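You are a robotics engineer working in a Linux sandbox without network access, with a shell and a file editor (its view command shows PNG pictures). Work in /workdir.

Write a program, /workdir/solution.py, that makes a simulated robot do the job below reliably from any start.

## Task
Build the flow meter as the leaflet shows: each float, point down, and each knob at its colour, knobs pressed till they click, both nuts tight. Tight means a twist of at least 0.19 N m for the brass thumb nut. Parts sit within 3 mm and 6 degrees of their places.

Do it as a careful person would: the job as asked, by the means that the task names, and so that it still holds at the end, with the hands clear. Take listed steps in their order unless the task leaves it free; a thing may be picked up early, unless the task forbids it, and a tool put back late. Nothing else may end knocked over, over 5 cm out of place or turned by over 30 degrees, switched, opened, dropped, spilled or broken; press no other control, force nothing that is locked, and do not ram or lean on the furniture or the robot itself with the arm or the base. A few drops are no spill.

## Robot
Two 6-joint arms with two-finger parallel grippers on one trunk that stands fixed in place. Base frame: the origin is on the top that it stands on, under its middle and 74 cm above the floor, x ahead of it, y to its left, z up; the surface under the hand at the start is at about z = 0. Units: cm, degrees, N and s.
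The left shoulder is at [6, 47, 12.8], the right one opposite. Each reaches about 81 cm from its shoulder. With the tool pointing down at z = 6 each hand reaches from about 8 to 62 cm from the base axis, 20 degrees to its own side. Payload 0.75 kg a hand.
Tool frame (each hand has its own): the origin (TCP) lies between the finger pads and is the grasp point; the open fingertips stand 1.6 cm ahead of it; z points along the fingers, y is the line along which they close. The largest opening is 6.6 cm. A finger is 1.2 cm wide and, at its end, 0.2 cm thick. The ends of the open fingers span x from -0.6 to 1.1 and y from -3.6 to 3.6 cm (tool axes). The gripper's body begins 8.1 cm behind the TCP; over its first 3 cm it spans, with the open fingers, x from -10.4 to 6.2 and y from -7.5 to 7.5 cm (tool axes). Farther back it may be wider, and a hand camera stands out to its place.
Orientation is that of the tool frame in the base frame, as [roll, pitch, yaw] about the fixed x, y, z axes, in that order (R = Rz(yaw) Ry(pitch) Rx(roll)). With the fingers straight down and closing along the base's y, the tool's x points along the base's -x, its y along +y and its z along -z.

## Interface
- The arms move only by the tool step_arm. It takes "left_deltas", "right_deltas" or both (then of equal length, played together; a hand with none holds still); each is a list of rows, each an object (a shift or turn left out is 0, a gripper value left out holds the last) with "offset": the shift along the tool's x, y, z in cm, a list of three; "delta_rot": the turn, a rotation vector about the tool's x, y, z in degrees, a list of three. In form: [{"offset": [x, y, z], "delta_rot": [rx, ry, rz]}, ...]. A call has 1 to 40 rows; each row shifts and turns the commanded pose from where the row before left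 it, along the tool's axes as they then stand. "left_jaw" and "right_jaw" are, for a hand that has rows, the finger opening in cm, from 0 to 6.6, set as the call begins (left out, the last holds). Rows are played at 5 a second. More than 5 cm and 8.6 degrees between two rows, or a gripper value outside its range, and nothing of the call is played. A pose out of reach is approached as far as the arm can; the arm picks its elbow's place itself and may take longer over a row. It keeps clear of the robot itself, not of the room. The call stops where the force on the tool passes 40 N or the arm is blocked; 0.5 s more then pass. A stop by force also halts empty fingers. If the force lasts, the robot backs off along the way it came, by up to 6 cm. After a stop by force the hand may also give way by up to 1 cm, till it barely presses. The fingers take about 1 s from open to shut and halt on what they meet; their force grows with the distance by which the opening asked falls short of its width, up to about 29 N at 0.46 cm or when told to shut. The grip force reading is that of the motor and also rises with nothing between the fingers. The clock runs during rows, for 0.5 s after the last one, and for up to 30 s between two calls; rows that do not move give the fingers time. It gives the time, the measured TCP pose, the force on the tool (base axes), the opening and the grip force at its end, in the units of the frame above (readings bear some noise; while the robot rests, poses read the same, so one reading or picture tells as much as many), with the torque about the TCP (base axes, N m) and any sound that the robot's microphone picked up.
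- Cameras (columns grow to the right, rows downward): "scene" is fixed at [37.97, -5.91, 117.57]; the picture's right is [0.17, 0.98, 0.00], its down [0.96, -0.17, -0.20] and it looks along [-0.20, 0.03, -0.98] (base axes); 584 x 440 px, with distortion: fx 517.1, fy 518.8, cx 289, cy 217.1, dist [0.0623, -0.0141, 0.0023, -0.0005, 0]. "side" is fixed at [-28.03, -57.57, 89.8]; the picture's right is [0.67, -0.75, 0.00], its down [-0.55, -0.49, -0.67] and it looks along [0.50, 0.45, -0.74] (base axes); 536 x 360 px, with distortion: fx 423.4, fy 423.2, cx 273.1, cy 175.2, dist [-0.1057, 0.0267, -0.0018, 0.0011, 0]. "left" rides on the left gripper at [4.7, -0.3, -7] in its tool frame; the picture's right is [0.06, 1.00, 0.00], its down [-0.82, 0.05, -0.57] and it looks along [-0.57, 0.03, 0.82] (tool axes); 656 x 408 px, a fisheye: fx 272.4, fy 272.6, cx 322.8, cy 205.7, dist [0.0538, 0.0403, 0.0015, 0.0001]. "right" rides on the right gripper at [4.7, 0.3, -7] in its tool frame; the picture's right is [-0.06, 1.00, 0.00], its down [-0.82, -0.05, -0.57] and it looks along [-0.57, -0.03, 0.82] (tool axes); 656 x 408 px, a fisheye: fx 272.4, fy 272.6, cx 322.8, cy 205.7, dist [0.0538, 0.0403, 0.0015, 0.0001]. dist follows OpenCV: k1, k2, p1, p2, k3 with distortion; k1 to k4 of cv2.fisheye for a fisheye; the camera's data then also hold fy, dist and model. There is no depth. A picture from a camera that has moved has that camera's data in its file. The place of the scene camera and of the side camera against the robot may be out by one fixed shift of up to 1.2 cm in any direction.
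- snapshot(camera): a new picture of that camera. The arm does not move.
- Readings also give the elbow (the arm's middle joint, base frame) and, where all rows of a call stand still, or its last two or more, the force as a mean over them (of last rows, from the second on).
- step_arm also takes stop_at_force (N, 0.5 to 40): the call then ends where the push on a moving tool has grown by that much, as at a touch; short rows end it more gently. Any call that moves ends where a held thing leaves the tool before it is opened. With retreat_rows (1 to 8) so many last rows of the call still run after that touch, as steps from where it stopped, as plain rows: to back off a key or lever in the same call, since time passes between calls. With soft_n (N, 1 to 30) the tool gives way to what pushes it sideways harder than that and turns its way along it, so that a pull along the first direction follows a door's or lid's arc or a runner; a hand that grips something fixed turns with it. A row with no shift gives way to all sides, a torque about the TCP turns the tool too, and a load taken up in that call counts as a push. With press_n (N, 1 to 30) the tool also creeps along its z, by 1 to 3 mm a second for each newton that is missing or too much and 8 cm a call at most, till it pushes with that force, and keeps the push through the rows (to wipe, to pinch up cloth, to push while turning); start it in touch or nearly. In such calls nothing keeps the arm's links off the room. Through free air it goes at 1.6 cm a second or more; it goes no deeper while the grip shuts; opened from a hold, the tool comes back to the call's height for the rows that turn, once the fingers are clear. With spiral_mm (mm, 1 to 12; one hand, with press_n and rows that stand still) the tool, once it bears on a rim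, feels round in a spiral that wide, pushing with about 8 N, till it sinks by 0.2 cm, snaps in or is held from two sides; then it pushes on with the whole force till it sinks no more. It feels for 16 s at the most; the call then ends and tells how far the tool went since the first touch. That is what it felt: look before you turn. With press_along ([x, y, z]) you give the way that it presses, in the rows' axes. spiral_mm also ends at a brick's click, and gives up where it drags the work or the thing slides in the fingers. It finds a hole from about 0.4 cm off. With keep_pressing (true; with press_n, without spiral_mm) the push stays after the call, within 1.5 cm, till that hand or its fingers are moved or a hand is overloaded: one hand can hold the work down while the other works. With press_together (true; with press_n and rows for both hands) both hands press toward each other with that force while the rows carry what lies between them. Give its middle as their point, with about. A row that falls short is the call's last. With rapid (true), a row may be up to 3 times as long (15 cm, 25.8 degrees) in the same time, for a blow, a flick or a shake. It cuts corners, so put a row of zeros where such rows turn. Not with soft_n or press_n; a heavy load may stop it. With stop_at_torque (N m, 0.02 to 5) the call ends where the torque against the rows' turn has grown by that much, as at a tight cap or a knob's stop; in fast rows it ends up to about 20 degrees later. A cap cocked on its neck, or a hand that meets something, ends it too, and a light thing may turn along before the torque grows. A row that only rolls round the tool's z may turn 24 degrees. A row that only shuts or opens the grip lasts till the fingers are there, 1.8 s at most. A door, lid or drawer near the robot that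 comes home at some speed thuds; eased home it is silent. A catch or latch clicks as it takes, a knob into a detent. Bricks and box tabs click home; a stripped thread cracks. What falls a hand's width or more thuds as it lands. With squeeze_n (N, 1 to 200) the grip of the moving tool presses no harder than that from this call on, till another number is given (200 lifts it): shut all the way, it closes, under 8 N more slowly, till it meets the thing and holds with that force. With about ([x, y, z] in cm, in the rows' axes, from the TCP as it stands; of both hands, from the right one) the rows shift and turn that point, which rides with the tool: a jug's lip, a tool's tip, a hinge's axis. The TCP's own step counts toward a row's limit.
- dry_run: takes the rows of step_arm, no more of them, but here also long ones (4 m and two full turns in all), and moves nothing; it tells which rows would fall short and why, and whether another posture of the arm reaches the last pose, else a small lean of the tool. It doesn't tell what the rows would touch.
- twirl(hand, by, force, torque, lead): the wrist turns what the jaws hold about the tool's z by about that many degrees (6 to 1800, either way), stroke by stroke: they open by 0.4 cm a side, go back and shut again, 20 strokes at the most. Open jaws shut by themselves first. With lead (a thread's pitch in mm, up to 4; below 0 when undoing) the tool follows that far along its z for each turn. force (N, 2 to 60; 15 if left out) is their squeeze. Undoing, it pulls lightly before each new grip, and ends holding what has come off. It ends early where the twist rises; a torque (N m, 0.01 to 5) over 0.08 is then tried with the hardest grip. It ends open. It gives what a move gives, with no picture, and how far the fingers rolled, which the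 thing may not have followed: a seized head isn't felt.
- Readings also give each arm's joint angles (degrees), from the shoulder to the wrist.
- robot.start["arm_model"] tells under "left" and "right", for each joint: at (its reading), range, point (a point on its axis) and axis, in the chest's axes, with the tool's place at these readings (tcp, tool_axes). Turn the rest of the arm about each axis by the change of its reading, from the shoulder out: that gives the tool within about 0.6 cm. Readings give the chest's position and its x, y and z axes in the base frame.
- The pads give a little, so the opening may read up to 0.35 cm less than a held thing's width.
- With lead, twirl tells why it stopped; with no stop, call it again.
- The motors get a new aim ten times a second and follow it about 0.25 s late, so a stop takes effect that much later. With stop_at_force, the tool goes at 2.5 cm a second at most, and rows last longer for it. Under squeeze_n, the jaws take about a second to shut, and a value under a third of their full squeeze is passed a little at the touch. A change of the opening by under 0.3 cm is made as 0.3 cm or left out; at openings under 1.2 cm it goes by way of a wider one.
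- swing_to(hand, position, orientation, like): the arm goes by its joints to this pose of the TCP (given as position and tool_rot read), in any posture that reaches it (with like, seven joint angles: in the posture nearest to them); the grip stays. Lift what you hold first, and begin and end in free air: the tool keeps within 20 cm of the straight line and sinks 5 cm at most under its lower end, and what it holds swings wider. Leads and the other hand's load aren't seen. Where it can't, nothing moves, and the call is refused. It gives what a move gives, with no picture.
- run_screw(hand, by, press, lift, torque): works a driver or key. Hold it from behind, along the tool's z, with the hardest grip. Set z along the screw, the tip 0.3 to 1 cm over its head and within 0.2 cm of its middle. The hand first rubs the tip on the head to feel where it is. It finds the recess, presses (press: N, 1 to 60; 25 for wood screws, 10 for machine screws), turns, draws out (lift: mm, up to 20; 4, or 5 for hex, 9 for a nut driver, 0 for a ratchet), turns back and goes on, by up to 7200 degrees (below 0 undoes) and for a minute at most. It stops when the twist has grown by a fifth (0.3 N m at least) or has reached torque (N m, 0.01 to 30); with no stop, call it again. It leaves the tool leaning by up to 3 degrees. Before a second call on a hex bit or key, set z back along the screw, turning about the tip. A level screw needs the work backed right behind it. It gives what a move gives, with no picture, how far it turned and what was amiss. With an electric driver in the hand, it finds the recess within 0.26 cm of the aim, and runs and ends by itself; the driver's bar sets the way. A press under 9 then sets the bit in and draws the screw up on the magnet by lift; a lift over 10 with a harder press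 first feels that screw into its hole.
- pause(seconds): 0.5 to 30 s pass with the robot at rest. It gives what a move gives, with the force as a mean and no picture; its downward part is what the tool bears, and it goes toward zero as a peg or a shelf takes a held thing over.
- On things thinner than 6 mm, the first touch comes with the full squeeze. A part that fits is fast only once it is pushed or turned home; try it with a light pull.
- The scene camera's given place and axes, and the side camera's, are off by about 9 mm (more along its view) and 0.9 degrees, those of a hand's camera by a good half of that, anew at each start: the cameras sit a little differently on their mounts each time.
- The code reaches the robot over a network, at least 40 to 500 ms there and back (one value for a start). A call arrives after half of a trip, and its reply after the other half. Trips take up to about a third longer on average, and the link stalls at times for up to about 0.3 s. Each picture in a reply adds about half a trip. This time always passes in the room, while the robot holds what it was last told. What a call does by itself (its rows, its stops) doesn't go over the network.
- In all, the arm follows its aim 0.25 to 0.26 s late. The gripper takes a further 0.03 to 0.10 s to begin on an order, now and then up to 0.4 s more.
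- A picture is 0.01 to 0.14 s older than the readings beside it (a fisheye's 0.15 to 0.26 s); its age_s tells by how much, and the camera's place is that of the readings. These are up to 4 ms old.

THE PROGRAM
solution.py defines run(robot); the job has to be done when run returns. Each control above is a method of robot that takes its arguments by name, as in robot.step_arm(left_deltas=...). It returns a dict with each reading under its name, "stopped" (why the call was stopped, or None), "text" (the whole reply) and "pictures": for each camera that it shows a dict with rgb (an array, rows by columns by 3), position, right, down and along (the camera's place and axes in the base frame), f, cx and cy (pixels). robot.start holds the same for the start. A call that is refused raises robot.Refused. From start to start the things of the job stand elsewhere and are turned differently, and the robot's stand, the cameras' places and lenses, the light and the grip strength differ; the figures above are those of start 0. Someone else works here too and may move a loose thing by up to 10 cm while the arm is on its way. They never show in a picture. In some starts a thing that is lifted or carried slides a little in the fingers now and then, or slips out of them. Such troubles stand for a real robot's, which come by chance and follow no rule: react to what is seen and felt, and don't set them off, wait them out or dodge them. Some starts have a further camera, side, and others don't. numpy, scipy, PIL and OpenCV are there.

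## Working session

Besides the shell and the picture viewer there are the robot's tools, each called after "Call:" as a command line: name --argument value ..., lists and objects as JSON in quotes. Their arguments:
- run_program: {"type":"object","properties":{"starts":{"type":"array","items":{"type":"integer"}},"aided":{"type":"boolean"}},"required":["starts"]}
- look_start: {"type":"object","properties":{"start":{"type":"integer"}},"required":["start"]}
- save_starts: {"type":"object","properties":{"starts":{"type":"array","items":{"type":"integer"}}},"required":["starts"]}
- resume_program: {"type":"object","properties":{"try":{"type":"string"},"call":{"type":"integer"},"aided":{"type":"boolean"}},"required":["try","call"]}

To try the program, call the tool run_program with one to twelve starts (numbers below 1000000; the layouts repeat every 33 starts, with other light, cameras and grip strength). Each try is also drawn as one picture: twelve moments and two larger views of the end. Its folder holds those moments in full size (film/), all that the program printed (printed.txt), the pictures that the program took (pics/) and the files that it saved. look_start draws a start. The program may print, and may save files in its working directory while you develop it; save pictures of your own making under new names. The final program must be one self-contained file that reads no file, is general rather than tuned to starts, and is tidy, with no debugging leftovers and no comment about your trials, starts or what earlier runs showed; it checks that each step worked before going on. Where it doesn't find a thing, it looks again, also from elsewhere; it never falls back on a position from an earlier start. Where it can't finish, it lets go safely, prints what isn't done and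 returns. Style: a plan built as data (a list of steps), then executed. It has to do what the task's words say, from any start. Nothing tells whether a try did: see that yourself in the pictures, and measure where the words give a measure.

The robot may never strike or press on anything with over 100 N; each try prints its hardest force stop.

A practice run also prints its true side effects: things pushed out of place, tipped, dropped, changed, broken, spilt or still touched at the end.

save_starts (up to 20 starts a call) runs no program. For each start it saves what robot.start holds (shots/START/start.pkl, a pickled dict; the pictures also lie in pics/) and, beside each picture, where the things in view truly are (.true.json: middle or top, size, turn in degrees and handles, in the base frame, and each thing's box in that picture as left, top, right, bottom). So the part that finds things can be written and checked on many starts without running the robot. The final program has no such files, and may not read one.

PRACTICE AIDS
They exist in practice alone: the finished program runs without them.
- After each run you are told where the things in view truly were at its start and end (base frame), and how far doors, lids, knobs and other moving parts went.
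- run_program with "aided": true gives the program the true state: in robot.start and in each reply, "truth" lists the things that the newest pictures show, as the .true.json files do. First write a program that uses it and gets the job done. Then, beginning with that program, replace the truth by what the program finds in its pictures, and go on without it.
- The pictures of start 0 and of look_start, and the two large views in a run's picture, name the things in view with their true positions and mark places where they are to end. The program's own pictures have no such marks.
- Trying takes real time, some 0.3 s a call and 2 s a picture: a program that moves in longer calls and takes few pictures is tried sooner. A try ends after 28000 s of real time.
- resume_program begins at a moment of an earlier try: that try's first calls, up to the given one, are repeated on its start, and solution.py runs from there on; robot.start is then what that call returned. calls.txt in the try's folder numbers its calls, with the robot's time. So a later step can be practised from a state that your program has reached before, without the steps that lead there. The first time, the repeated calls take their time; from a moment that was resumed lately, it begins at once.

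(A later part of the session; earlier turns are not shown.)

```bash
cd /workdir && cat src/45_fit.py src/50_search.py src/52_finder.py src/55_calibration.py
```

```text
# ---------------------------------------------------------------- fitting edges to pictures

@dataclass
class Fit:
    pose: np.ndarray
    information: np.ndarray
    support: float
    count: float

    @property
    def score(self):
        """The share of the edges that were found, less where they are few."""
        return self.support * self.count / (self.count + 10)


UNSEEN = Fit(pose(), np.zeros((6, 6)), 0.0, 0.0)


def play_of(shift, turns, frame=pose()):
    """How far a thing may be off along and about the axes of a frame that rides on it, as a 6 x 6 matrix."""
    R = frame[:3, :3]
    carried = np.block([[R, np.radians(np.cross(frame[:3, 3], R.T).T)], [0 * R, R]])
    return carried * np.maximum(np.concatenate([np.broadcast_to(shift, 3), np.broadcast_to(turns, 3)]), 0.005)


def visible_edges(shape, where, view, hiders=None):
    to_camera = inverse(view.camera) @ where
    edges = shape.outline(inverse(to_camera)[:3, 3])
    points = apply(to_camera, edges[:, :3])
    keep = view.within(view.pixels(points)) & (points[:, 2] > 0)
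    edges, points = edges[keep], points[keep]
    if view.arm and shape is not FINGERS:
        edges = edges[~view.behind_fingers(points, 0.03)]
    if hiders is not None:
        edges = edges[~hidden(hiders, apply(where, edges[:, :3]), view.camera[:3, 3], 0.05)]
    return edges


def edge_pixels(edges, to_camera, view):
    """The samples' pixels, and the outward normals of their edges in the picture."""
    uv, ahead, out = (view.pixels(apply(to_camera, edges[:, :3] + 0.01 * step))
                      for step in (0, edges[:, 3:6], edges[:, 6:9]))
    normal = unit(ahead - uv)[:, ::-1] * [-1, 1]
    return uv, normal * np.sign((normal * (out - uv)).sum(1))[:, None]


def contrast(inside_less_outside, paint):
    any_kind = ~paint.any(-1)
    return np.where(any_kind, 0.6 * norm(inside_less_outside, axis=-1), (inside_less_outside * paint).sum(-1))


def find_edges(view, uv, normal, paint, reach):
    """How far along each normal an edge lies, and a weight for its strength."""
    steps = np.arange(-reach - 2, reach + 2.01, 0.25)
    image = view.rgb.astype(np.float32)
    colours = sum(sample(image, (uv + k * normal[:, ::-1] * [-1, 1])[:, None] + steps[:, None] * normal[:, None],
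                         cv2.INTER_CUBIC) for k in (-1, 0, 1)) / 3
    slope = contrast(-4 * ndimage.gaussian_filter1d(colours, 2.6, axis=1, order=1, mode="nearest"), paint[:, None])
    before, here, after, steps = slope[:, :-2], slope[:, 1:-1], slope[:, 2:], steps[1:-1]
    peak = (here > before) & (here >= after) & (here > 0) & (np.abs(steps) <= reach)
    best = np.where(peak, np.sqrt(np.abs(here)) * np.exp(-0.5 * (steps / reach)**2), -1).argmax(1)
    a, b, c, found = (values[np.arange(len(uv)), best] for values in (before, here, after, peak))
    offset = steps[best] + np.where(found, 0.125 * (a - c) / np.minimum(a - 2 * b + c, -1e-9), 0)
    grain = np.sqrt(np.where(paint.any(1), (paint @ view.grain * paint).sum(1), 0.36 * view.grain.trace()))
    return offset, found * np.clip((b - 2 * grain - 0.7) / (3 * grain + 2), 0, 1)


def refine(shape, start, sights, guess, spread, reaches):
    """Moves a pose till its edges lie on those of the pictures.

    Blur makes all edges seem a little farther in or out, which is a seventh unknown.
    """
    where, prior = start, np.diag([0, 0, 0, 0, 0, 0, 60.0])
    prior[:6, :6] = np.linalg.inv(spread @ spread.T)
    for reach in reaches:
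        slopes, offsets, strengths = [], [], []
        for view, camera, edges in sights:
            to_camera = inverse(camera) @ where
            uv, normal = edge_pixels(edges, to_camera, view)
            offset, strength = find_edges(view, uv, normal, edges[:, 9:], reach)
            moved = view.pixels(apply(to_camera, edges[:, None, :3] + 1e-3 * np.eye(3))) - uv[:, None]
            slope = 1e3 * (moved * normal[:, None]).sum(-1)
            slopes.append(np.column_stack([slope, np.radians(np.cross(edges[:, :3], slope)), np.ones(len(uv))]))
            offsets.append(offset)
            strengths.append(strength * view.within(uv))
        J, offset, strength = np.vstack(slopes), np.concatenate(offsets), np.concatenate(strengths)
        astray, step = np.append(twist_of(inverse(guess) @ where), 0), np.zeros(7)
        for width in (0.8, 0.6, 0.45, 0.4, 0.4):
            weight = strength / (1 + ((offset - J @ step) / (width * reach))**2)**2
            information = J.T @ (J * weight[:, None])
            step = np.linalg.solve(information + prior, J.T @ (weight * offset) - prior @ astray)
        where = where @ twist(step[:6])
    agreement = strength / (1 + ((offset - J @ step) / 1.2)**2)**2
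    shared = np.outer(information[6, :6], information[6, :6]) / (information[6, 6] + prior[6, 6])
    return Fit(where, information[:6, :6] - shared, agreement.mean(), agreement.sum())


def likely_poses(sights, guess, spread, tries):
    """Poses round the guess, best first, with the share of their edges that have contrast in the pictures."""
    steps = np.random.default_rng(0).normal(0, 1, (tries, 6))
    steps[0] = 0
    poses = guess @ twist(steps @ spread.T)
    scores = np.zeros(tries)
    for view, camera, edges in sights:
        edges = edges[::len(edges) // 90 + 1]
        normal = edge_pixels(edges, inverse(camera) @ guess, view)[1]
        uv = view.pixels(apply(inverse(camera) @ poses, edges[:, :3]))
        inside, outside = (sample(view.blurred, uv + side * normal).astype(np.float32) for side in (-1.8, 1.8))
        step = np.maximum(contrast(inside - outside, edges[:, 9:]), 0)
        scores += (np.tanh(step / 30) * view.within(uv)).mean(1) / len(sights)
    order = np.argsort(-scores)
    return poses[order], scores[order]


def sights_of(shape, where, views, hiders):
    sights = [(view, view.camera, visible_edges(shape, where, view, hiders)) for view in views]
    return [sight for sight in sights if len(sight[2]) > 3]


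def fit(shape, guess, views, spread, hiders=None, tries=0):
    """The pose of a thing, known beforehand within a spread (see play_of)."""
    sights = sights_of(shape, guess, views, hiders)
    if not sights:
        return UNSEEN
    starts = [guess, *likely_poses(sights, guess, spread, tries)[0][:3]] if tries else [guess]
    best = max((refine(shape, start, sights, guess, spread, (5, 3, 2)) for start in starts), key=lambda f: f.count)
    sights = sights_of(shape, best.pose, views, hiders)
    return refine(shape, best.pose, sights, guess, spread, (2.5, 1.6, 1.6)) if sights else UNSEEN


# ---------------------------------------------------------------- searching the table

CELL = 0.3
CELL_X, CELL_Y = np.arange(-8, 62, CELL), np.arange(-64, 64, CELL)
HUES = {"red": (0.9, -0.12), "yellow": (0.18, -1.05), "blue": (-0.47, 0.51)}


def table_cells(z, stride=1):
    return np.stack(np.meshgrid(CELL_X[::stride], CELL_Y[::stride], [z], indexing="ij"), -1)[:, :, 0]


def sight_mask(view):
    """The pixels that show the room rather than the arm's own fingers."""
    height, width = view.rgb.shape[:2]
    mask = np.uint8(view.within(np.stack(np.meshgrid(np.arange(width), np.arange(height)), -1)))
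    if view.arm:
        levels = np.arange(FINGERTIP + 0.15, -7.5, -0.35)
        low, high, inner, outer = finger_section(levels)
        for side in (1, -1):
            corners = [np.stack([x, side * (view.opening / 2 + y), levels], -1)
                       for x in (low - 0.1, high + 0.1) for y in (inner - 0.1, outer + 0.1)]
            uv = view.pixels(apply(inverse(view.arm.mount), np.stack(corners, 1)))
            for a, b in zip(uv, uv[1:]):
                cv2.fillConvexPoly(mask, cv2.convexHull(np.vstack([a, b]).astype(np.int32)), 0)
    return mask


def covered(view, things):
    """The pixels that these things may fill."""
    mask = np.zeros(view.rgb.shape[:2], np.uint8)
    steps = np.stack(grid((-1, 0, 1), (-1, -0.5, 0, 0.5, 1), (-1, 1)), -1)
    for thing in things:
        for solid in np.array(thing.shape.solids):
            points = apply(inverse(view.camera) @ thing.pose, solid[:3] + steps * (solid[3:6] + 0.2))
            points = points[unit(points)[:, 2] > -0.1]
            if len(points) > 2:
                cv2.fillConvexPoly(mask, cv2.convexHull(view.pixels(points).astype(np.int32)), 1)
    return mask > 0


def tints(view, mask):
    """Maps from 0 to 255 of how red, yellow, blue, light, dark and bare the pixels are, judged against the mat."""
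    logs = np.log(cv2.GaussianBlur(view.rgb.astype(np.float32), (0, 0), 0.6) + 4)
    colours = np.dstack([logs[..., 0] - logs[..., 1], logs[..., 2] - logs[..., 1], logs[..., 1]])
    uv = view.project(table_cells(0, 4))
    mat = sample(colours, uv)[(sample(mask, uv, cv2.INTER_NEAREST) > 0) & view.within(uv)]
    mat = mat[mat[:, 2] > np.percentile(mat[:, 2], 15)]
    green = -mat[:, 0] - mat[:, 1]
    a, b, light = np.moveaxis(colours - np.median(mat[green > np.percentile(green, 55)], 0), -1, 0)
    maps = {}
    for colour, (u, v) in HUES.items():
        along, across = (a - 0.17) * u + (b - 0.12) * v, np.abs((a - 0.17) * v - (b - 0.12) * u)
        maps[colour] = np.clip((along - across) / (u * u + v * v) / 0.35, 0, 1) * (light > -1.7)
    greyish = np.clip((a + 0.5 * b) / 0.1 - 0.5, 0, 1)
    maps["light"] = greyish * np.clip(2.2 - np.hypot(a - 0.19, b - 0.06) / 0.09, 0, 1) * np.clip(light / 0.25 + 1.8, 0, 1)
    maps["dark"] = np.clip((-light - 0.3) / 0.2, 0, 1) * np.clip(3 - np.hypot(a - 0.17, b - 0.12) / 0.08, 0, 1)
    maps["bare"] = np.clip(2 - np.hypot(a, 0.6 * b) / 0.06, 0, 1)
    return {name: np.uint8(255 * values) for name, values in maps.items()}


class Map:
    """The tints of several pictures, laid over each other on level planes."""

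    def __init__(self, views):
        self.views = views
        self.masks = [sight_mask(view) for view in views]
        self.tints = [tints(view, mask) for view, mask in zip(views, self.masks)]

    def leave_out(self, things):
        for view, mask in zip(self.views, self.masks):
            mask[covered(view, things)] = 0

    def layers(self, z, *names):
        totals, weights = 0.0, 0.01
        for view, maps, mask in zip(self.views, self.tints, self.masks):
            points = apply(inverse(view.camera), table_cells(z)).astype(np.float32)
            uv = view.pixels(points)
            weight = sample(mask, uv, cv2.INTER_NEAREST) * (view.camera[2, 3] / norm(points, axis=-1))**4
            totals, weights = totals + weight * np.array([sample(maps[name], uv) for name in names]), weights + weight
        return (totals / weights / 255).astype(np.float32)

    def meter(self):
        """Finds the meter by its six coloured rings."""
        r = CELL * np.hypot(*np.mgrid[-8:9, -8:9])
        band, around = np.exp(-((r - 1.3) / 0.25)**2), (r > 1.9) & (r < 2.3)
        kernel = band / band.sum() - around / around.sum()
        marks = [(np.sqrt(np.clip(cv2.filter2D(layer, -1, kernel), 0, 0.5)), x, y, 1 / 4.2)
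                 for x, z in ((0, DECK), (KNOB_X, KNOB_DECK))
                 for layer, y in zip(self.layers(z, *COLOUR_Y), COLOUR_Y.values())]
        return best_places(marks, np.arange(-180, 180, 3))[0]

    def leaflet(self):
        """Finds the leaflet, which faces the robot, by where the mat ends at its foot."""
        bare = cv2.GaussianBlur(self.layers(0, "bare")[0], (0, 0), 1.0)
        marks = [(bare, x, y, -0.1 * x) for y in np.linspace(-20, 20, 17) for x in (-0.6, 0.6)]
        marks += [(bare, x, side * y, weight) for side in (1, -1) for x, y, weight in ((1, 22.5, 0.15), (1, 20, -0.15))]
        return best_places(marks, np.arange(-40, 41, 1.0))[0]

    def slab(self, shape, tint):
        """The likeliest poses of a rack or the bar, going by its flat top."""
        x, y, _, half_x, half_y = shape.solids[0][:5]
        top = cv2.GaussianBlur(self.layers(shape.height, tint)[0], (0, 0), 1.5)
        rim = rectangle(-half_x, half_x, -half_y, half_y, 0, ANY, spacing=2.8)
        marks = [(top, *(edge[:2] + out * edge[6:8]), weight / len(rim))
                 for edge in rim for out, weight in ((-0.7, 1.0), (0.9, -0.7))]
        return [middle @ flat(0, 0, 0, yaw) @ pose((-x, -y, 0))
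                for middle in best_places(marks, np.arange(-90, 90, 3), 3) for yaw in (0, 180)]

    def tint_inside(self, shape, where, views, hiders):
        """How much of a part's tint the pictures have just within its outline, from 0 to 1."""
        values = [0.0]
        for view, camera, edges in sights_of(shape, where, views, hiders):
            uv, normal = edge_pixels(edges, inverse(camera) @ where, view)
            values += list(sample(self.tints[self.views.index(view)][shape.tint], uv - 2 * normal) / 255)
        return np.mean(values)

    def blobs(self, tint, count):
        """The places of the strongest small patches of a tint."""
        layer = self.layers(1.3, tint)[0]
        patch = cv2.GaussianBlur(layer, (0, 0), 1.6) - 0.8 * cv2.GaussianBlur(layer, (0, 0), 7)
        return [np.array([CELL_X[i], CELL_Y[j], 0]) for i, j in peaks(patch, 1.2, count) if patch[i, j] > 0.1]


def peaks(scores, apart, count):
    """The cells of the highest scores that are each the highest within a distance."""
    i, j = np.nonzero(scores == ndimage.maximum_filter(scores, 2 * int(apart / CELL) + 1))
    return [(i[k], j[k]) for k in np.argsort(-scores[i, j])[:count]]


def best_places(marks, yaws, count=1):
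    """The poses at which marks (a layer, x, y and a weight each) sum highest."""
    size, pad = (len(CELL_X), len(CELL_Y)), 90
    padded = {id(layer): np.pad(layer, pad, mode="edge") for layer, *_ in marks}
    scores, turns = np.full(size, -np.inf), np.zeros(size)
    for yaw in yaws:
        R = turn(Z, yaw)[:2, :2]
        total = np.zeros(size, np.float32)
        for layer, x, y, weight in marks:
            i, j = np.rint(R @ (x, y) / CELL).astype(int) + pad
            total += np.float32(weight) * padded[id(layer)][i:i + size[0], j:j + size[1]]
        turns[total > scores] = yaw
        scores = np.maximum(scores, total)
    return [flat(CELL_X[i], CELL_Y[j], 0, turns[i, j]) for i, j in peaks(scores, 3, count)]


# ---------------------------------------------------------------- finding the parts

def resting_play(shape, where, shift, turns):
    """How far a part that rests on something may be off: along the table, and about the vertical."""
    upright = where[2, 2] > 0.99
    rocking = 0.3 if upright else turns / 2
    yawing = 0 if shape.is_round and upright else turns
    return play_of((shift, shift, 0.06), (rocking, rocking, yawing), pose(shape.middle, where[:3, :3].T))


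def best_fit(shape, guesses, views, hiders, shift=0.45, turns=12):
    """The best fit of a resting part, begun from the most promising of these poses."""
    promise = []
    for guess in guesses:
        sights = sights_of(shape, guess, views, hiders)
        if sights:
            poses, scores = likely_poses(sights, guess, resting_play(shape, guess, shift, turns), 250)
            promise.append((scores[0], poses[0]))
    fits = [fit(shape, where, views, resting_play(shape, where, shift / 2, turns / 2), hiders)
            for _, where in sorted(promise, key=lambda pair: -pair[0])[:1 + len(guesses) // 8]]
    return max(fits, key=lambda found: found.score, default=UNSEEN)


def find_parts(survey, shapes, standing, seats):
    """Poses for as many of these shapes as the pictures show, apart from the things known to stand there."""
    hiders = solids_of(standing)
    sought = [shape.tint for shape in shapes]
    spots = {tint: survey.blobs(tint, 4 + sought.count(tint)) for tint in set(sought)}
    options = []

    def consider(shape, guesses, **leeway):
        views = nearest_views(survey.views, apply(guesses[0], shape.middle), 3)
        found = best_fit(shape, guesses, views, hiders, **leeway)
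        if found.support > 0.55 and survey.tint_inside(shape, found.pose, views, hiders) > 0.35:
            options.append((shape, found))

    def choose():
        chosen, wanted = [], list(shapes)
        for shape, found in sorted(options, key=lambda option: -option[1].score * (6 + option[1].pose[2, 2])):
            thing = Thing(shape, found.pose, "loose")
            if shape in wanted and all(norm(thing.middle - other.middle) > 1.2 for other, _ in chosen):
                chosen.append((thing, found))
                wanted.remove(shape)
        return chosen

    holes = [(shape, rack.pose @ hole) for rack in standing for shape, hole in HOLES.get(rack.shape, ())]
    for shape in dict.fromkeys(shapes):
        for where in (where for kind, where in [*holes, *seats] if kind is shape):
            consider(shape, [where], shift=0.1)
        for spot in spots[shape.tint]:
            consider(shape, [pose(spot + floor_at(spot, standing) * Z)])
    sure = [thing for thing, found in choose() if found.support > 0.68]
    for shape in dict.fromkeys(shapes):
        if sum(thing.shape is shape for thing in sure) < shapes.count(shape):
            for spot in spots[shape.tint]:
                if all(norm((thing.middle - spot)[:2]) > 1.2 for thing in sure):
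                    consider(shape, [flat(*spot[:2], floor_at(spot, standing), yaw) @ rest
                                     for rest in shape.lying for yaw in range(0, 360, 30)], shift=0.6)
    return choose()


def floor_at(spot, standing):
    """The height of the top on which a part at this spot would rest."""
    heights = np.arange(0.05, 4, 0.1)
    return 0.1 * np.sum(solids_of(standing).distance(spot * [1, 1, 0] + heights[:, None] * Z, 1.0) < 0)


# ---------------------------------------------------------------- calibration

# Of the joints' readings, the camera's mount and the shoulder's place.
LIKELY_ERRORS = np.array([[3.0] * 6, [0.7] * 6, [0.4, 0.4, 0.2, 0.2, 0.2, 0.01]])


@dataclass
class Sighting:
    """A landmark's pose in a camera's frame, with weights that tell how well each direction is known."""
    view: View
    landmark: Thing
    pose: np.ndarray
    weights: np.ndarray


def sighting(view, landmark, found):
    floor = np.diag(np.square([0.02, 0.02, 0.02, 0.08, 0.08, 0.08]))
    information = found.information @ np.linalg.inv(np.eye(6) + floor @ found.information)
    sizes, axes = np.linalg.eigh((information + information.T) / 2)
    return Sighting(view, landmark, inverse(view.camera) @ found.pose, (axes * np.sqrt(np.maximum(sizes, 0))).T)


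def mount_from_fingers(arm, views):
    """The camera's pose on the gripper, as the open fingers in its pictures show it, or None."""
    still = [copy.copy(view) for view in views]
    for view in still:
        view.read_joints, view.known = views[0].read_joints, views[0].known
    found = fit(FINGERS, still[0].tool, still, play_of(0.45, 0.6), tries=6000)
    return inverse(found.pose) @ still[0].camera if found.support > 0.45 else None


def calibrate(arms, sightings):
    """Finds the arms' errors, the cameras' mounts and the landmarks' poses that agree with the sightings."""
    landmarks = list(dict.fromkeys(s.landmark for s in sightings))
    groups = [[s for s in sightings if s.view.arm is arm] for arm in arms]

    def adopt(values):
        hands, places = values[:18 * len(arms)].reshape(-1, 3, 6), values[18 * len(arms):].reshape(-1, 4)
        for arm, (offsets, mount, foot) in zip(arms, hands):
            arm.offsets, arm.mount = offsets, arm.given_mount @ twist(mount)
            arm.misplaced = pose(arm.shoulder) @ twist(foot) @ pose(-arm.shoulder)
        for thing, place in zip(landmarks, places):
            thing.pose = flat(*place)
        return hands, places

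    def misfit(values):
        hands, places = adopt(values)
        terms = [places[:, 2] / 0.06, (hands / LIKELY_ERRORS).ravel()]
        for arm, group in zip(arms, groups):
            if arm.seen_mount is not None:
                terms.append(twist_of(inverse(arm.seen_mount) @ arm.mount) / [0.08, 0.08, 0.08, 0.4, 0.4, 0.4])
            if group:
                cameras = arm.tool_at(np.array([s.view.read_joints for s in group]) + arm.offsets) @ arm.mount
                seen = cameras @ np.array([s.pose for s in group])
                astray = twist_of(inverse(seen) @ np.array([s.landmark.pose for s in group]))
                terms.append((np.array([s.weights for s in group]) @ astray[..., None]).ravel())
        return np.concatenate(terms)

    start = [[*arm.offsets, *twist_of(inverse(arm.given_mount) @ arm.mount),
              *twist_of(pose(-arm.shoulder) @ arm.misplaced @ pose(arm.shoulder))] for arm in arms]
    start += [[*thing.pose[:3, 3], yaw_of(thing.pose)] for thing in landmarks]
    values = np.concatenate(start)
    for width in (300, 100, 30, 10, 5, 3, 3, 3):
        here = misfit(values)
        slopes = np.array([misfit(values + 1e-4 * step) - here for step in np.eye(len(values))]).T / 1e-4
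        weights = 1 / np.hypot(1, here / width)
        values -= np.linalg.lstsq(slopes * weights[:, None], here * weights, rcond=None)[0]
    return np.mean(np.minimum(np.abs(misfit(values)), 5))
```

```bash
cd /workdir && cat src/60_bench.py src/65_survey.py src/70_grips.py
```

```text
# ---------------------------------------------------------------- the bench

def furniture(arms):
    """The table, the camera's pole and the arms' eight-sided feet."""
    table = Shape("table", [block(-60, 120, -120, 120, -20, 0)])
    pole = Shape("pole", [post(0, 0, 5.8, 0, 7), post(0, 0, 3.8, 0, 20), post(0, 0, 2.6, 0, 90)])
    plate = Shape("foot plate", [block(-10.2, 10.2, -4.2, 4.2, 0, 1.5), block(-4.2, 4.2, -10.2, 10.2, 0, 1.5)])
    foot = Shape("foot", [post(0, 0, 7, 0, 8), post(0, 0, 6, 0, 17), block(-20, -6, -5.5, 5.5, 0, 8)])
    return [Thing(table, pose()), Thing(pole, pose())] + [
        Thing(shape, flat(*arm.shoulder[:2], 0, yaw)) for arm in arms for shape, yaw in ((plate, 0), (plate, 45), (foot, 0))]


UNEXPLORED = [Thing(Shape("parts", [block(12, 60, -40, 40, 0, 16.5)]), pose()),
              Thing(Shape("leaflet", [block(0, 10, -40, 50, 0, 32)]), pose((37, 0, 0), turn(Y, 28)))]

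# What may stand anywhere on the mat without having been seen there.
CLUTTER = Thing(Shape("clutter", [block(-10, 62, -64, 64, 0, 3)]), pose())


class Bench:
    """The two arms, and what is known of the things round them."""

    def __init__(self, robot):
        self.robot = robot
        self.arms = [Arm(robot, side) for side in ("left", "right")]
        self.fixed = furniture(self.arms)
        self.things = list(UNEXPLORED)
        self.meter = None
        self.chance = np.random.default_rng(0)

    def other(self, arm):
        return self.arms[1 - self.arms.index(arm)]

    def look(self, arm):
        arm.rest()
        return View(self.robot.snapshot(camera=arm.side)["pictures"][arm.side], arm)

    def standing(self, *left_out):
        return [thing for thing in self.things if thing.state not in ("held", "missing") and thing not in left_out]

    def space(self, arm, balls, left_out=(), idle=None, added=()):
        """The arm's room; idle gives the other arm's joint angles, if not those that it has now."""
        other = self.other(arm)
        middles, radii = arm_balls(other, other.joints if idle is None else idle, COARSE_HAND)
        bulk = Thing(Shape("arm", [post(x, y, r, z - r, z + r) for (x, y, z), r in zip(middles, radii)]), pose())
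        return Space(arm, solids_of([*self.fixed, bulk, *self.standing(*left_out), *added]), balls)

    def balls(self, arm):
        """Balls in the tool's frame that fill the hand and what it holds."""
        held = [filling(arm.load.part.shape, arm.load.pose)] if arm.load else []
        return np.vstack([hand_balls(arm.opening), *held])

    def travel(self, arm, goal, jaw=None):
        """Takes the arm, with what it holds, to these joint angles by a free way."""
        balls = self.balls(arm) if jaw is None else np.vstack([self.balls(arm), hand_balls(jaw)])
        arm.follow(self.space(arm, balls, added=[CLUTTER]).route(arm.joints, goal), jaw, eased=True)

    def park(self, arm):
        if np.abs(arm.joints - parked(arm)).max() > 4:
            self.travel(arm, parked(arm), WIDE_OPEN)


def overhead(arm, inward, radius, height, lean=0):
    """Joint angles that hold the tool at a bearing and distance from the shoulder."""
    bearing = -inward * arm.outward
    place = arm.shoulder * [1, 1, 0] + radius * turn(Z, bearing) @ X + height * Z
    return arm.joints_for(pose(place, downward(bearing, lean)))


def parked(arm):
    return overhead(arm, -10, 24, 26)


# ---------------------------------------------------------------- the survey

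# Bearing inward from the shoulder, distance from it, the tool's lean and the wrist's roll.
SURVEY = ((75, 27, 0, 150), (10, 27, 0, 150), (-12, 26, -15, 0), (-8, 36, 0, 0), (25, 35, 0, 0), (28, 26, -15, 0),
          (62, 26, -15, 0), (55, 39, 0, 0), (85, 36, 0, 0), (98, 26, -15, 0))


def sweep(bench, arm, unlike=0.0):
    """Pictures of the arm's side of the table, from the usual postures or from ones that much unlike them."""
    views = []
    for inward, radius, lean, roll in SURVEY + unlike * bench.chance.uniform(-1, 1, (len(SURVEY), 4)) * [8, 2, 5, 15]:
        bench.travel(arm, overhead(arm, inward, radius, 23, lean) + roll * arm.outward * ROLL, WIDE_OPEN)
        views.append(bench.look(arm))
    return views


def postures_round(bench, arm, place, count):
    """Joint angles, as unlike each other as may be, at which the hand's camera looks at a place."""
    yaw, lean, far = grid(np.arange(-150, 151, 15.0), np.arange(-20, 41, 10.0), [23.0, 27.0])
    axes = downward(yaw, lean)
    ahead = arm.mount[:3, 3] + far[:, None] * [-0.21, 0, 0.98]
    options = arm.joints_for(pose(place - (axes @ ahead[..., None])[..., 0], axes))
    options = options[(arm.leeway(options) > 3) & (np.abs(options[:, 3]) < 45)]
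    options = options[bench.space(arm, hand_balls(WIDE_OPEN)).clearance(options) > 2]
    if not len(options):
        return []
    scaled = options * [2, 1, 1, 1, 1, 0.4]
    chosen = [norm(scaled - np.median(scaled, 0), axis=1).argmin()]
    while len(chosen) < count:
        chosen.append(norm(scaled[:, None] - scaled[chosen], axis=-1).min(1).argmax())
    return sorted(options[chosen], key=lambda q: q[5])


def sight_meter(meter, views):
    """Sightings of the meter in those of the views that show it; the best sets its pose."""
    fits = [(fit(METER, Map([view]).meter(), [view], play_of((0.4, 0.4, 1.2), 2.5), tries=1000), view) for view in views]
    fits = [(found, view) for found, view in fits if found.support > 0.65 and found.count > 80]
    if fits:
        best = max((found for found, _ in fits), key=lambda found: found.count).pose
        meter.pose = flat(*best[:2, 3], 0, yaw_of(best))
    return [sighting(view, meter, found) for found, view in fits]


def find_slab(survey, shape, tint):
    """A rack or the bar, or None."""
    fits = [fit(shape, guess, nearest_views(survey.views, guess[:3, 3], 1), play_of((0.6, 0.6, 0.3), (1, 1, 3)), tries=600)
            for guess in survey.slab(shape, tint)]
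    best = max(fits, key=lambda found: found.score)
    return Thing(shape, flat(*best.pose[:2, 3], 0, yaw_of(best.pose))) if best.support > 0.55 else None


def contents(rack):
    return [Thing(shape, rack.pose @ where, "racked") for shape, where in RACKED[rack.shape]]


def explore(bench, attempt):
    """Looks at the whole table, calibrates the arms, and finds the things."""
    for arm in sorted(bench.arms, key=lambda arm: -abs(arm.pose[1, 3])):
        bench.park(arm)
    meter, views, sightings = Thing(METER, None), [], []
    for arm in bench.arms:
        swept = sweep(bench, arm, unlike=attempt > 0)
        arm.seen_mount = mount_from_fingers(arm, swept[2::2])
        sightings += sight_meter(meter, swept[6:])
        if meter.pose is None:
            raise Trouble("the meter's base is not to be seen")
        views += swept
        for q in postures_round(bench, arm, apply(meter.pose, (-1.5, 0, DECK)), 6):
            bench.travel(arm, q)
            views.append(bench.look(arm))
            sightings += sight_meter(meter, views[-1:])
        bench.park(arm)
    calibrate(bench.arms, sightings)

    survey = Map(views)
    leaflet = Thing(LEAFLET, survey.leaflet())
    survey.leave_out([Thing(METER_BLOCKS, meter.pose), leaflet])
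    racks = [find_slab(survey, shape, "light") for shape in RACKED]
    if None in racks:
        raise Trouble("a rack is not to be seen")
    for rack in racks:
        for view in nearest_views(views, rack.middle, 8):
            found = fit(rack.shape, rack.pose, [view], play_of(0.4, 1.5), solids_of([meter, *contents(rack)]), 400)
            if found.support > 0.65 and found.count > 25:
                sightings.append(sighting(view, rack, found))
    calibrate(bench.arms, sightings)

    bench.meter = meter
    missing = [Thing(shape, pose(), "missing") for shape in (BAR, *LOOSE)]
    bench.things = [meter, leaflet, *racks, *contents(racks[0]), *contents(racks[1]), *missing]
    take_stock(bench, survey)


def look_again(bench, attempt, seats):
    """Looks at the whole table anew, for things that have been moved or have fallen."""
    views = []
    for arm in bench.arms:
        bench.park(bench.other(arm))
        views += sweep(bench, arm, unlike=attempt > 1)
    survey = Map(views)
    survey.leave_out([Thing(METER_BLOCKS, bench.meter.pose), *(thing for thing in bench.things if thing.shape is LEAFLET)])
    for rack in (thing for thing in bench.things if thing.shape in RACKED):
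        found = find_slab(survey, rack.shape, "light")
        if found and norm(twist_of(inverse(rack.pose) @ found.pose) / [0.5, 0.5, 0.5, 3, 3, 3]) > 1:
            for part in bench.things:
                if part.state == "racked" and rack_of(bench, part) is rack:
                    part.pose = found.pose @ inverse(rack.pose) @ part.pose
            rack.pose = found.pose
    take_stock(bench, survey, seats)


def take_stock(bench, survey, seats=()):
    """Finds the parts that are not known to be in a rack or in the meter; seats pairs shapes with poses to try."""
    sought = [part for part in bench.things if part.state in ("loose", "missing")]
    for part in sought:
        part.state = "missing"
    survey.leave_out([*bench.fixed[2:], *bench.standing(bench.meter)])
    for bar in (part for part in sought if part.shape is BAR):
        found = find_slab(survey, BAR, "dark")
        if found:
            bar.pose, bar.state = found.pose, "loose"
            survey.leave_out([bar])
    for found, _ in find_parts(survey, [part.shape for part in sought if part.shape is not BAR], bench.standing(), seats):
        part = next(part for part in sought if part.shape is found.shape and part.state == "missing")
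        part.pose, part.state = found.pose, "loose"
    for part in sought:
        log(f"stock {part.shape.name} {part.state} {part.middle} tilt {tilt_of(part.pose):.0f}", part, part.pose)


# ---------------------------------------------------------------- choosing grips

PAD = np.array([0.1, 0, 1.0])  # the point of the tool that takes a part's hold
LIFT = 5.0
EASY = 5.5  # a move that costs less needs no alternative


@dataclass
class Place:
    """Where a part is let go, from how much higher it comes down, and how the hand steps aside as it opens."""
    pose: np.ndarray
    entry: float = 0.0
    aside: tuple = (0, 0, 0)


@dataclass
class Move:
    """One arm's way to carry a part: its pose in the tool's frame, on the table and at the end."""
    part: Thing
    arm: Arm
    grip: np.ndarray
    opening: float
    start: np.ndarray
    place: Place
    cost: float
    is_final: bool = True


def grips_of(shape, cramped):
    """The poses that a part may have in the tool's frame, and what each gives up in safety."""
    leans = np.arange(-120, 121, 7.5) if shape.is_round else np.arange(-50, 51, 2.5)
    lean, across, out, hold = grid(leans, (0, -0.25, 0.3) if cramped else (0,), (0, 0.3) if cramped else (0,),
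                                   range(1 if shape.is_round and not cramped else len(shape.holds)))
    held = pose(np.array(shape.holds)[hold], downward(0 if shape.is_round else 90, lean))
    return pose(PAD + across[:, None] * X + out[:, None] * Z) @ inverse(held), 4 * (np.abs(across) + out) + 2 * hold * shape.is_round


def alike(shape, where):
    """The poses, turned about its z, in which a part looks as it does in this one."""
    if not shape.is_round:
        return where @ pose(R=turn(Z, [0, 180]))
    if tilt_of(where) < 10:
        return where @ pose(R=turn(Z, np.arange(0, 360, 15)))
    return where @ pose(R=turn(Z, np.degrees(np.arctan2(where[2, 1], where[2, 0])) + np.array([0, 180])))


def pick_opening(shape, cramped=False):
    return min(shape.width + (0.9 if cramped else 1.4), WIDE_OPEN)


def release_opening(shape):
    return max(shape.width + 0.7, 1.3)


def hold_costs(bench, arm, part, place, grips, opening, rise):
    """For each grip and each like pose, how awkward it is to come down on a part that stands at a place."""
    tools = pose(place.aside) @ alike(part.shape, place.pose) @ inverse(grips)[:, None]
    costs = np.full(tools.shape[:2], np.inf)
    usable = tools[..., 2, 2] < -0.45
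    q = arm.joints_for(np.array([shifted(tools[usable], height * Z) for height in (0, 1.2, 2.5, (2.5 + rise) / 2, rise)]))
    leeway = arm.leeway(q).min(0)
    space = bench.space(arm, hand_balls(opening), [part], parked(bench.other(arm)), [Thing(part.shape, place.pose)])
    gaps = space.clearance(np.where(leeway[:, None] > 2, q, np.nan)).min(0)
    awkward = (((180 - tilt_of(tools[usable])) / 22)**2 + (q[0, :, 5] / 110)**2 + (q[0, :, 3] / 50)**2
               + np.maximum(8 - leeway, 0) / 3 + np.interp(gaps, (-0.3, 0, 0.1, 0.25, 0.5), (40, 9, 4, 1.2, 0)))
    costs[usable] = np.where(gaps > -0.3, awkward, np.inf)
    return costs


def put_costs(bench, arm, part, place, grips):
    return hold_costs(bench, arm, part, place, grips, release_opening(part.shape), place.entry + 2.5)


def moves_between(bench, part, start, place):
    """The ways in which one arm can take a part from a pose to a place, the best first."""
    starts, ends, moves = alike(part.shape, start), alike(part.shape, place.pose), []
    for cramped, arm in itertools.product((False, True), bench.arms):
        if cramped and any(move.cost < EASY for move in moves):
            break
        (grips, risks), opening = grips_of(part.shape, cramped), pick_opening(part.shape, cramped)
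        picks = hold_costs(bench, arm, part, Place(start), grips, opening, LIFT)
        grips, risks, picks = (values[np.isfinite(picks).any(1)] for values in (grips, risks, picks))
        if len(grips):
            puts = put_costs(bench, arm, part, place, grips)
            costs = 0.5 * picks + (puts.min(1) + risks + cramped)[:, None]
            moves += [Move(part, arm, grips[g], opening, starts[s], replace(place, pose=ends[puts[g].argmin()]), costs[g, s])
                      for g, s in np.argwhere(np.isfinite(costs))]
    return sorted(moves, key=lambda move: move.cost)[:20]


def stops_for(bench, part, lying):
    """Free places on the mat, between the arms, where a part may be set down."""
    x, y, yaw = grid(np.arange(10, 45, 2.0), np.arange(-24, 25, 2.0), (0,) if part.shape.is_round else (0, 45, 90, 135))
    spots = pose(np.column_stack([x, y, 0 * x]), turn(Z, yaw))
    balls = filling(part.shape, part.shape.lying[0] if lying else pose())
    solids = solids_of([*bench.fixed[1:], *bench.standing(part)])
    gaps = (solids.distance(apply(spots, balls[:, :3]), 9.0) - balls[:, 3]).min(1)
    chosen = []
    for k in np.argsort(0.2 * np.abs(y) + 0.05 * x - np.minimum(gaps, 5)):
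        if len(chosen) < 3 and gaps[k] > 1.2 and all(norm((spot - spots[k])[:3, 3]) > 7 for spot in chosen):
            chosen.append(spots[k])
    if not lying:
        return [Place(spot) for spot in chosen]
    toward = [[np.degrees(np.arctan2(*(arm.shoulder - spot[:3, 3])[1::-1])) for arm in bench.arms] for spot in chosen]
    return [Place(spot @ flat(0, 0, 0, yaw) @ part.shape.lying[0]) for spot, yaws in zip(chosen, toward) for yaw in yaws]


def relays(bench, part, place):
    """Moves to a stop on the mat, from which the other hand or another grip does better."""
    moves = []
    for lying in (False, True):
        if lying and (moves or not part.shape.is_round or tilt_of(part.pose) < 10):
            break
        for stop in stops_for(bench, part, lying):
            onward = min([move.cost for move in moves_between(bench, part, stop.pose, place)] + [20 if lying else np.inf])
            if np.isfinite(onward):
                moves += [replace(move, cost=move.cost + onward + 2, is_final=False)
                          for move in moves_between(bench, part, part.pose, stop)[:7]]
    return moves


def choose_move(bench, parts, place, whim):
    """The best move for any of these parts; the greater the whim, the likelier another one."""
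    moves = [move for part in parts for move in moves_between(bench, part, part.pose, place)]
    if all(move.cost > EASY for move in moves):
        moves += [move for part in parts if part.state == "loose" for move in relays(bench, part, place)]
    for move in sorted(moves, key=lambda move: move.cost + whim * bench.chance.random())[:30]:
        tool = move.start @ inverse(move.grip)
        bench.park(bench.other(move.arm))
        if move.arm.can_reach(move.arm.joints_for(np.array([shifted(tool, LIFT * Z), tool]))):
            return move
    raise Trouble(f"no hand can take the {parts[0].shape.name} to its place")
```

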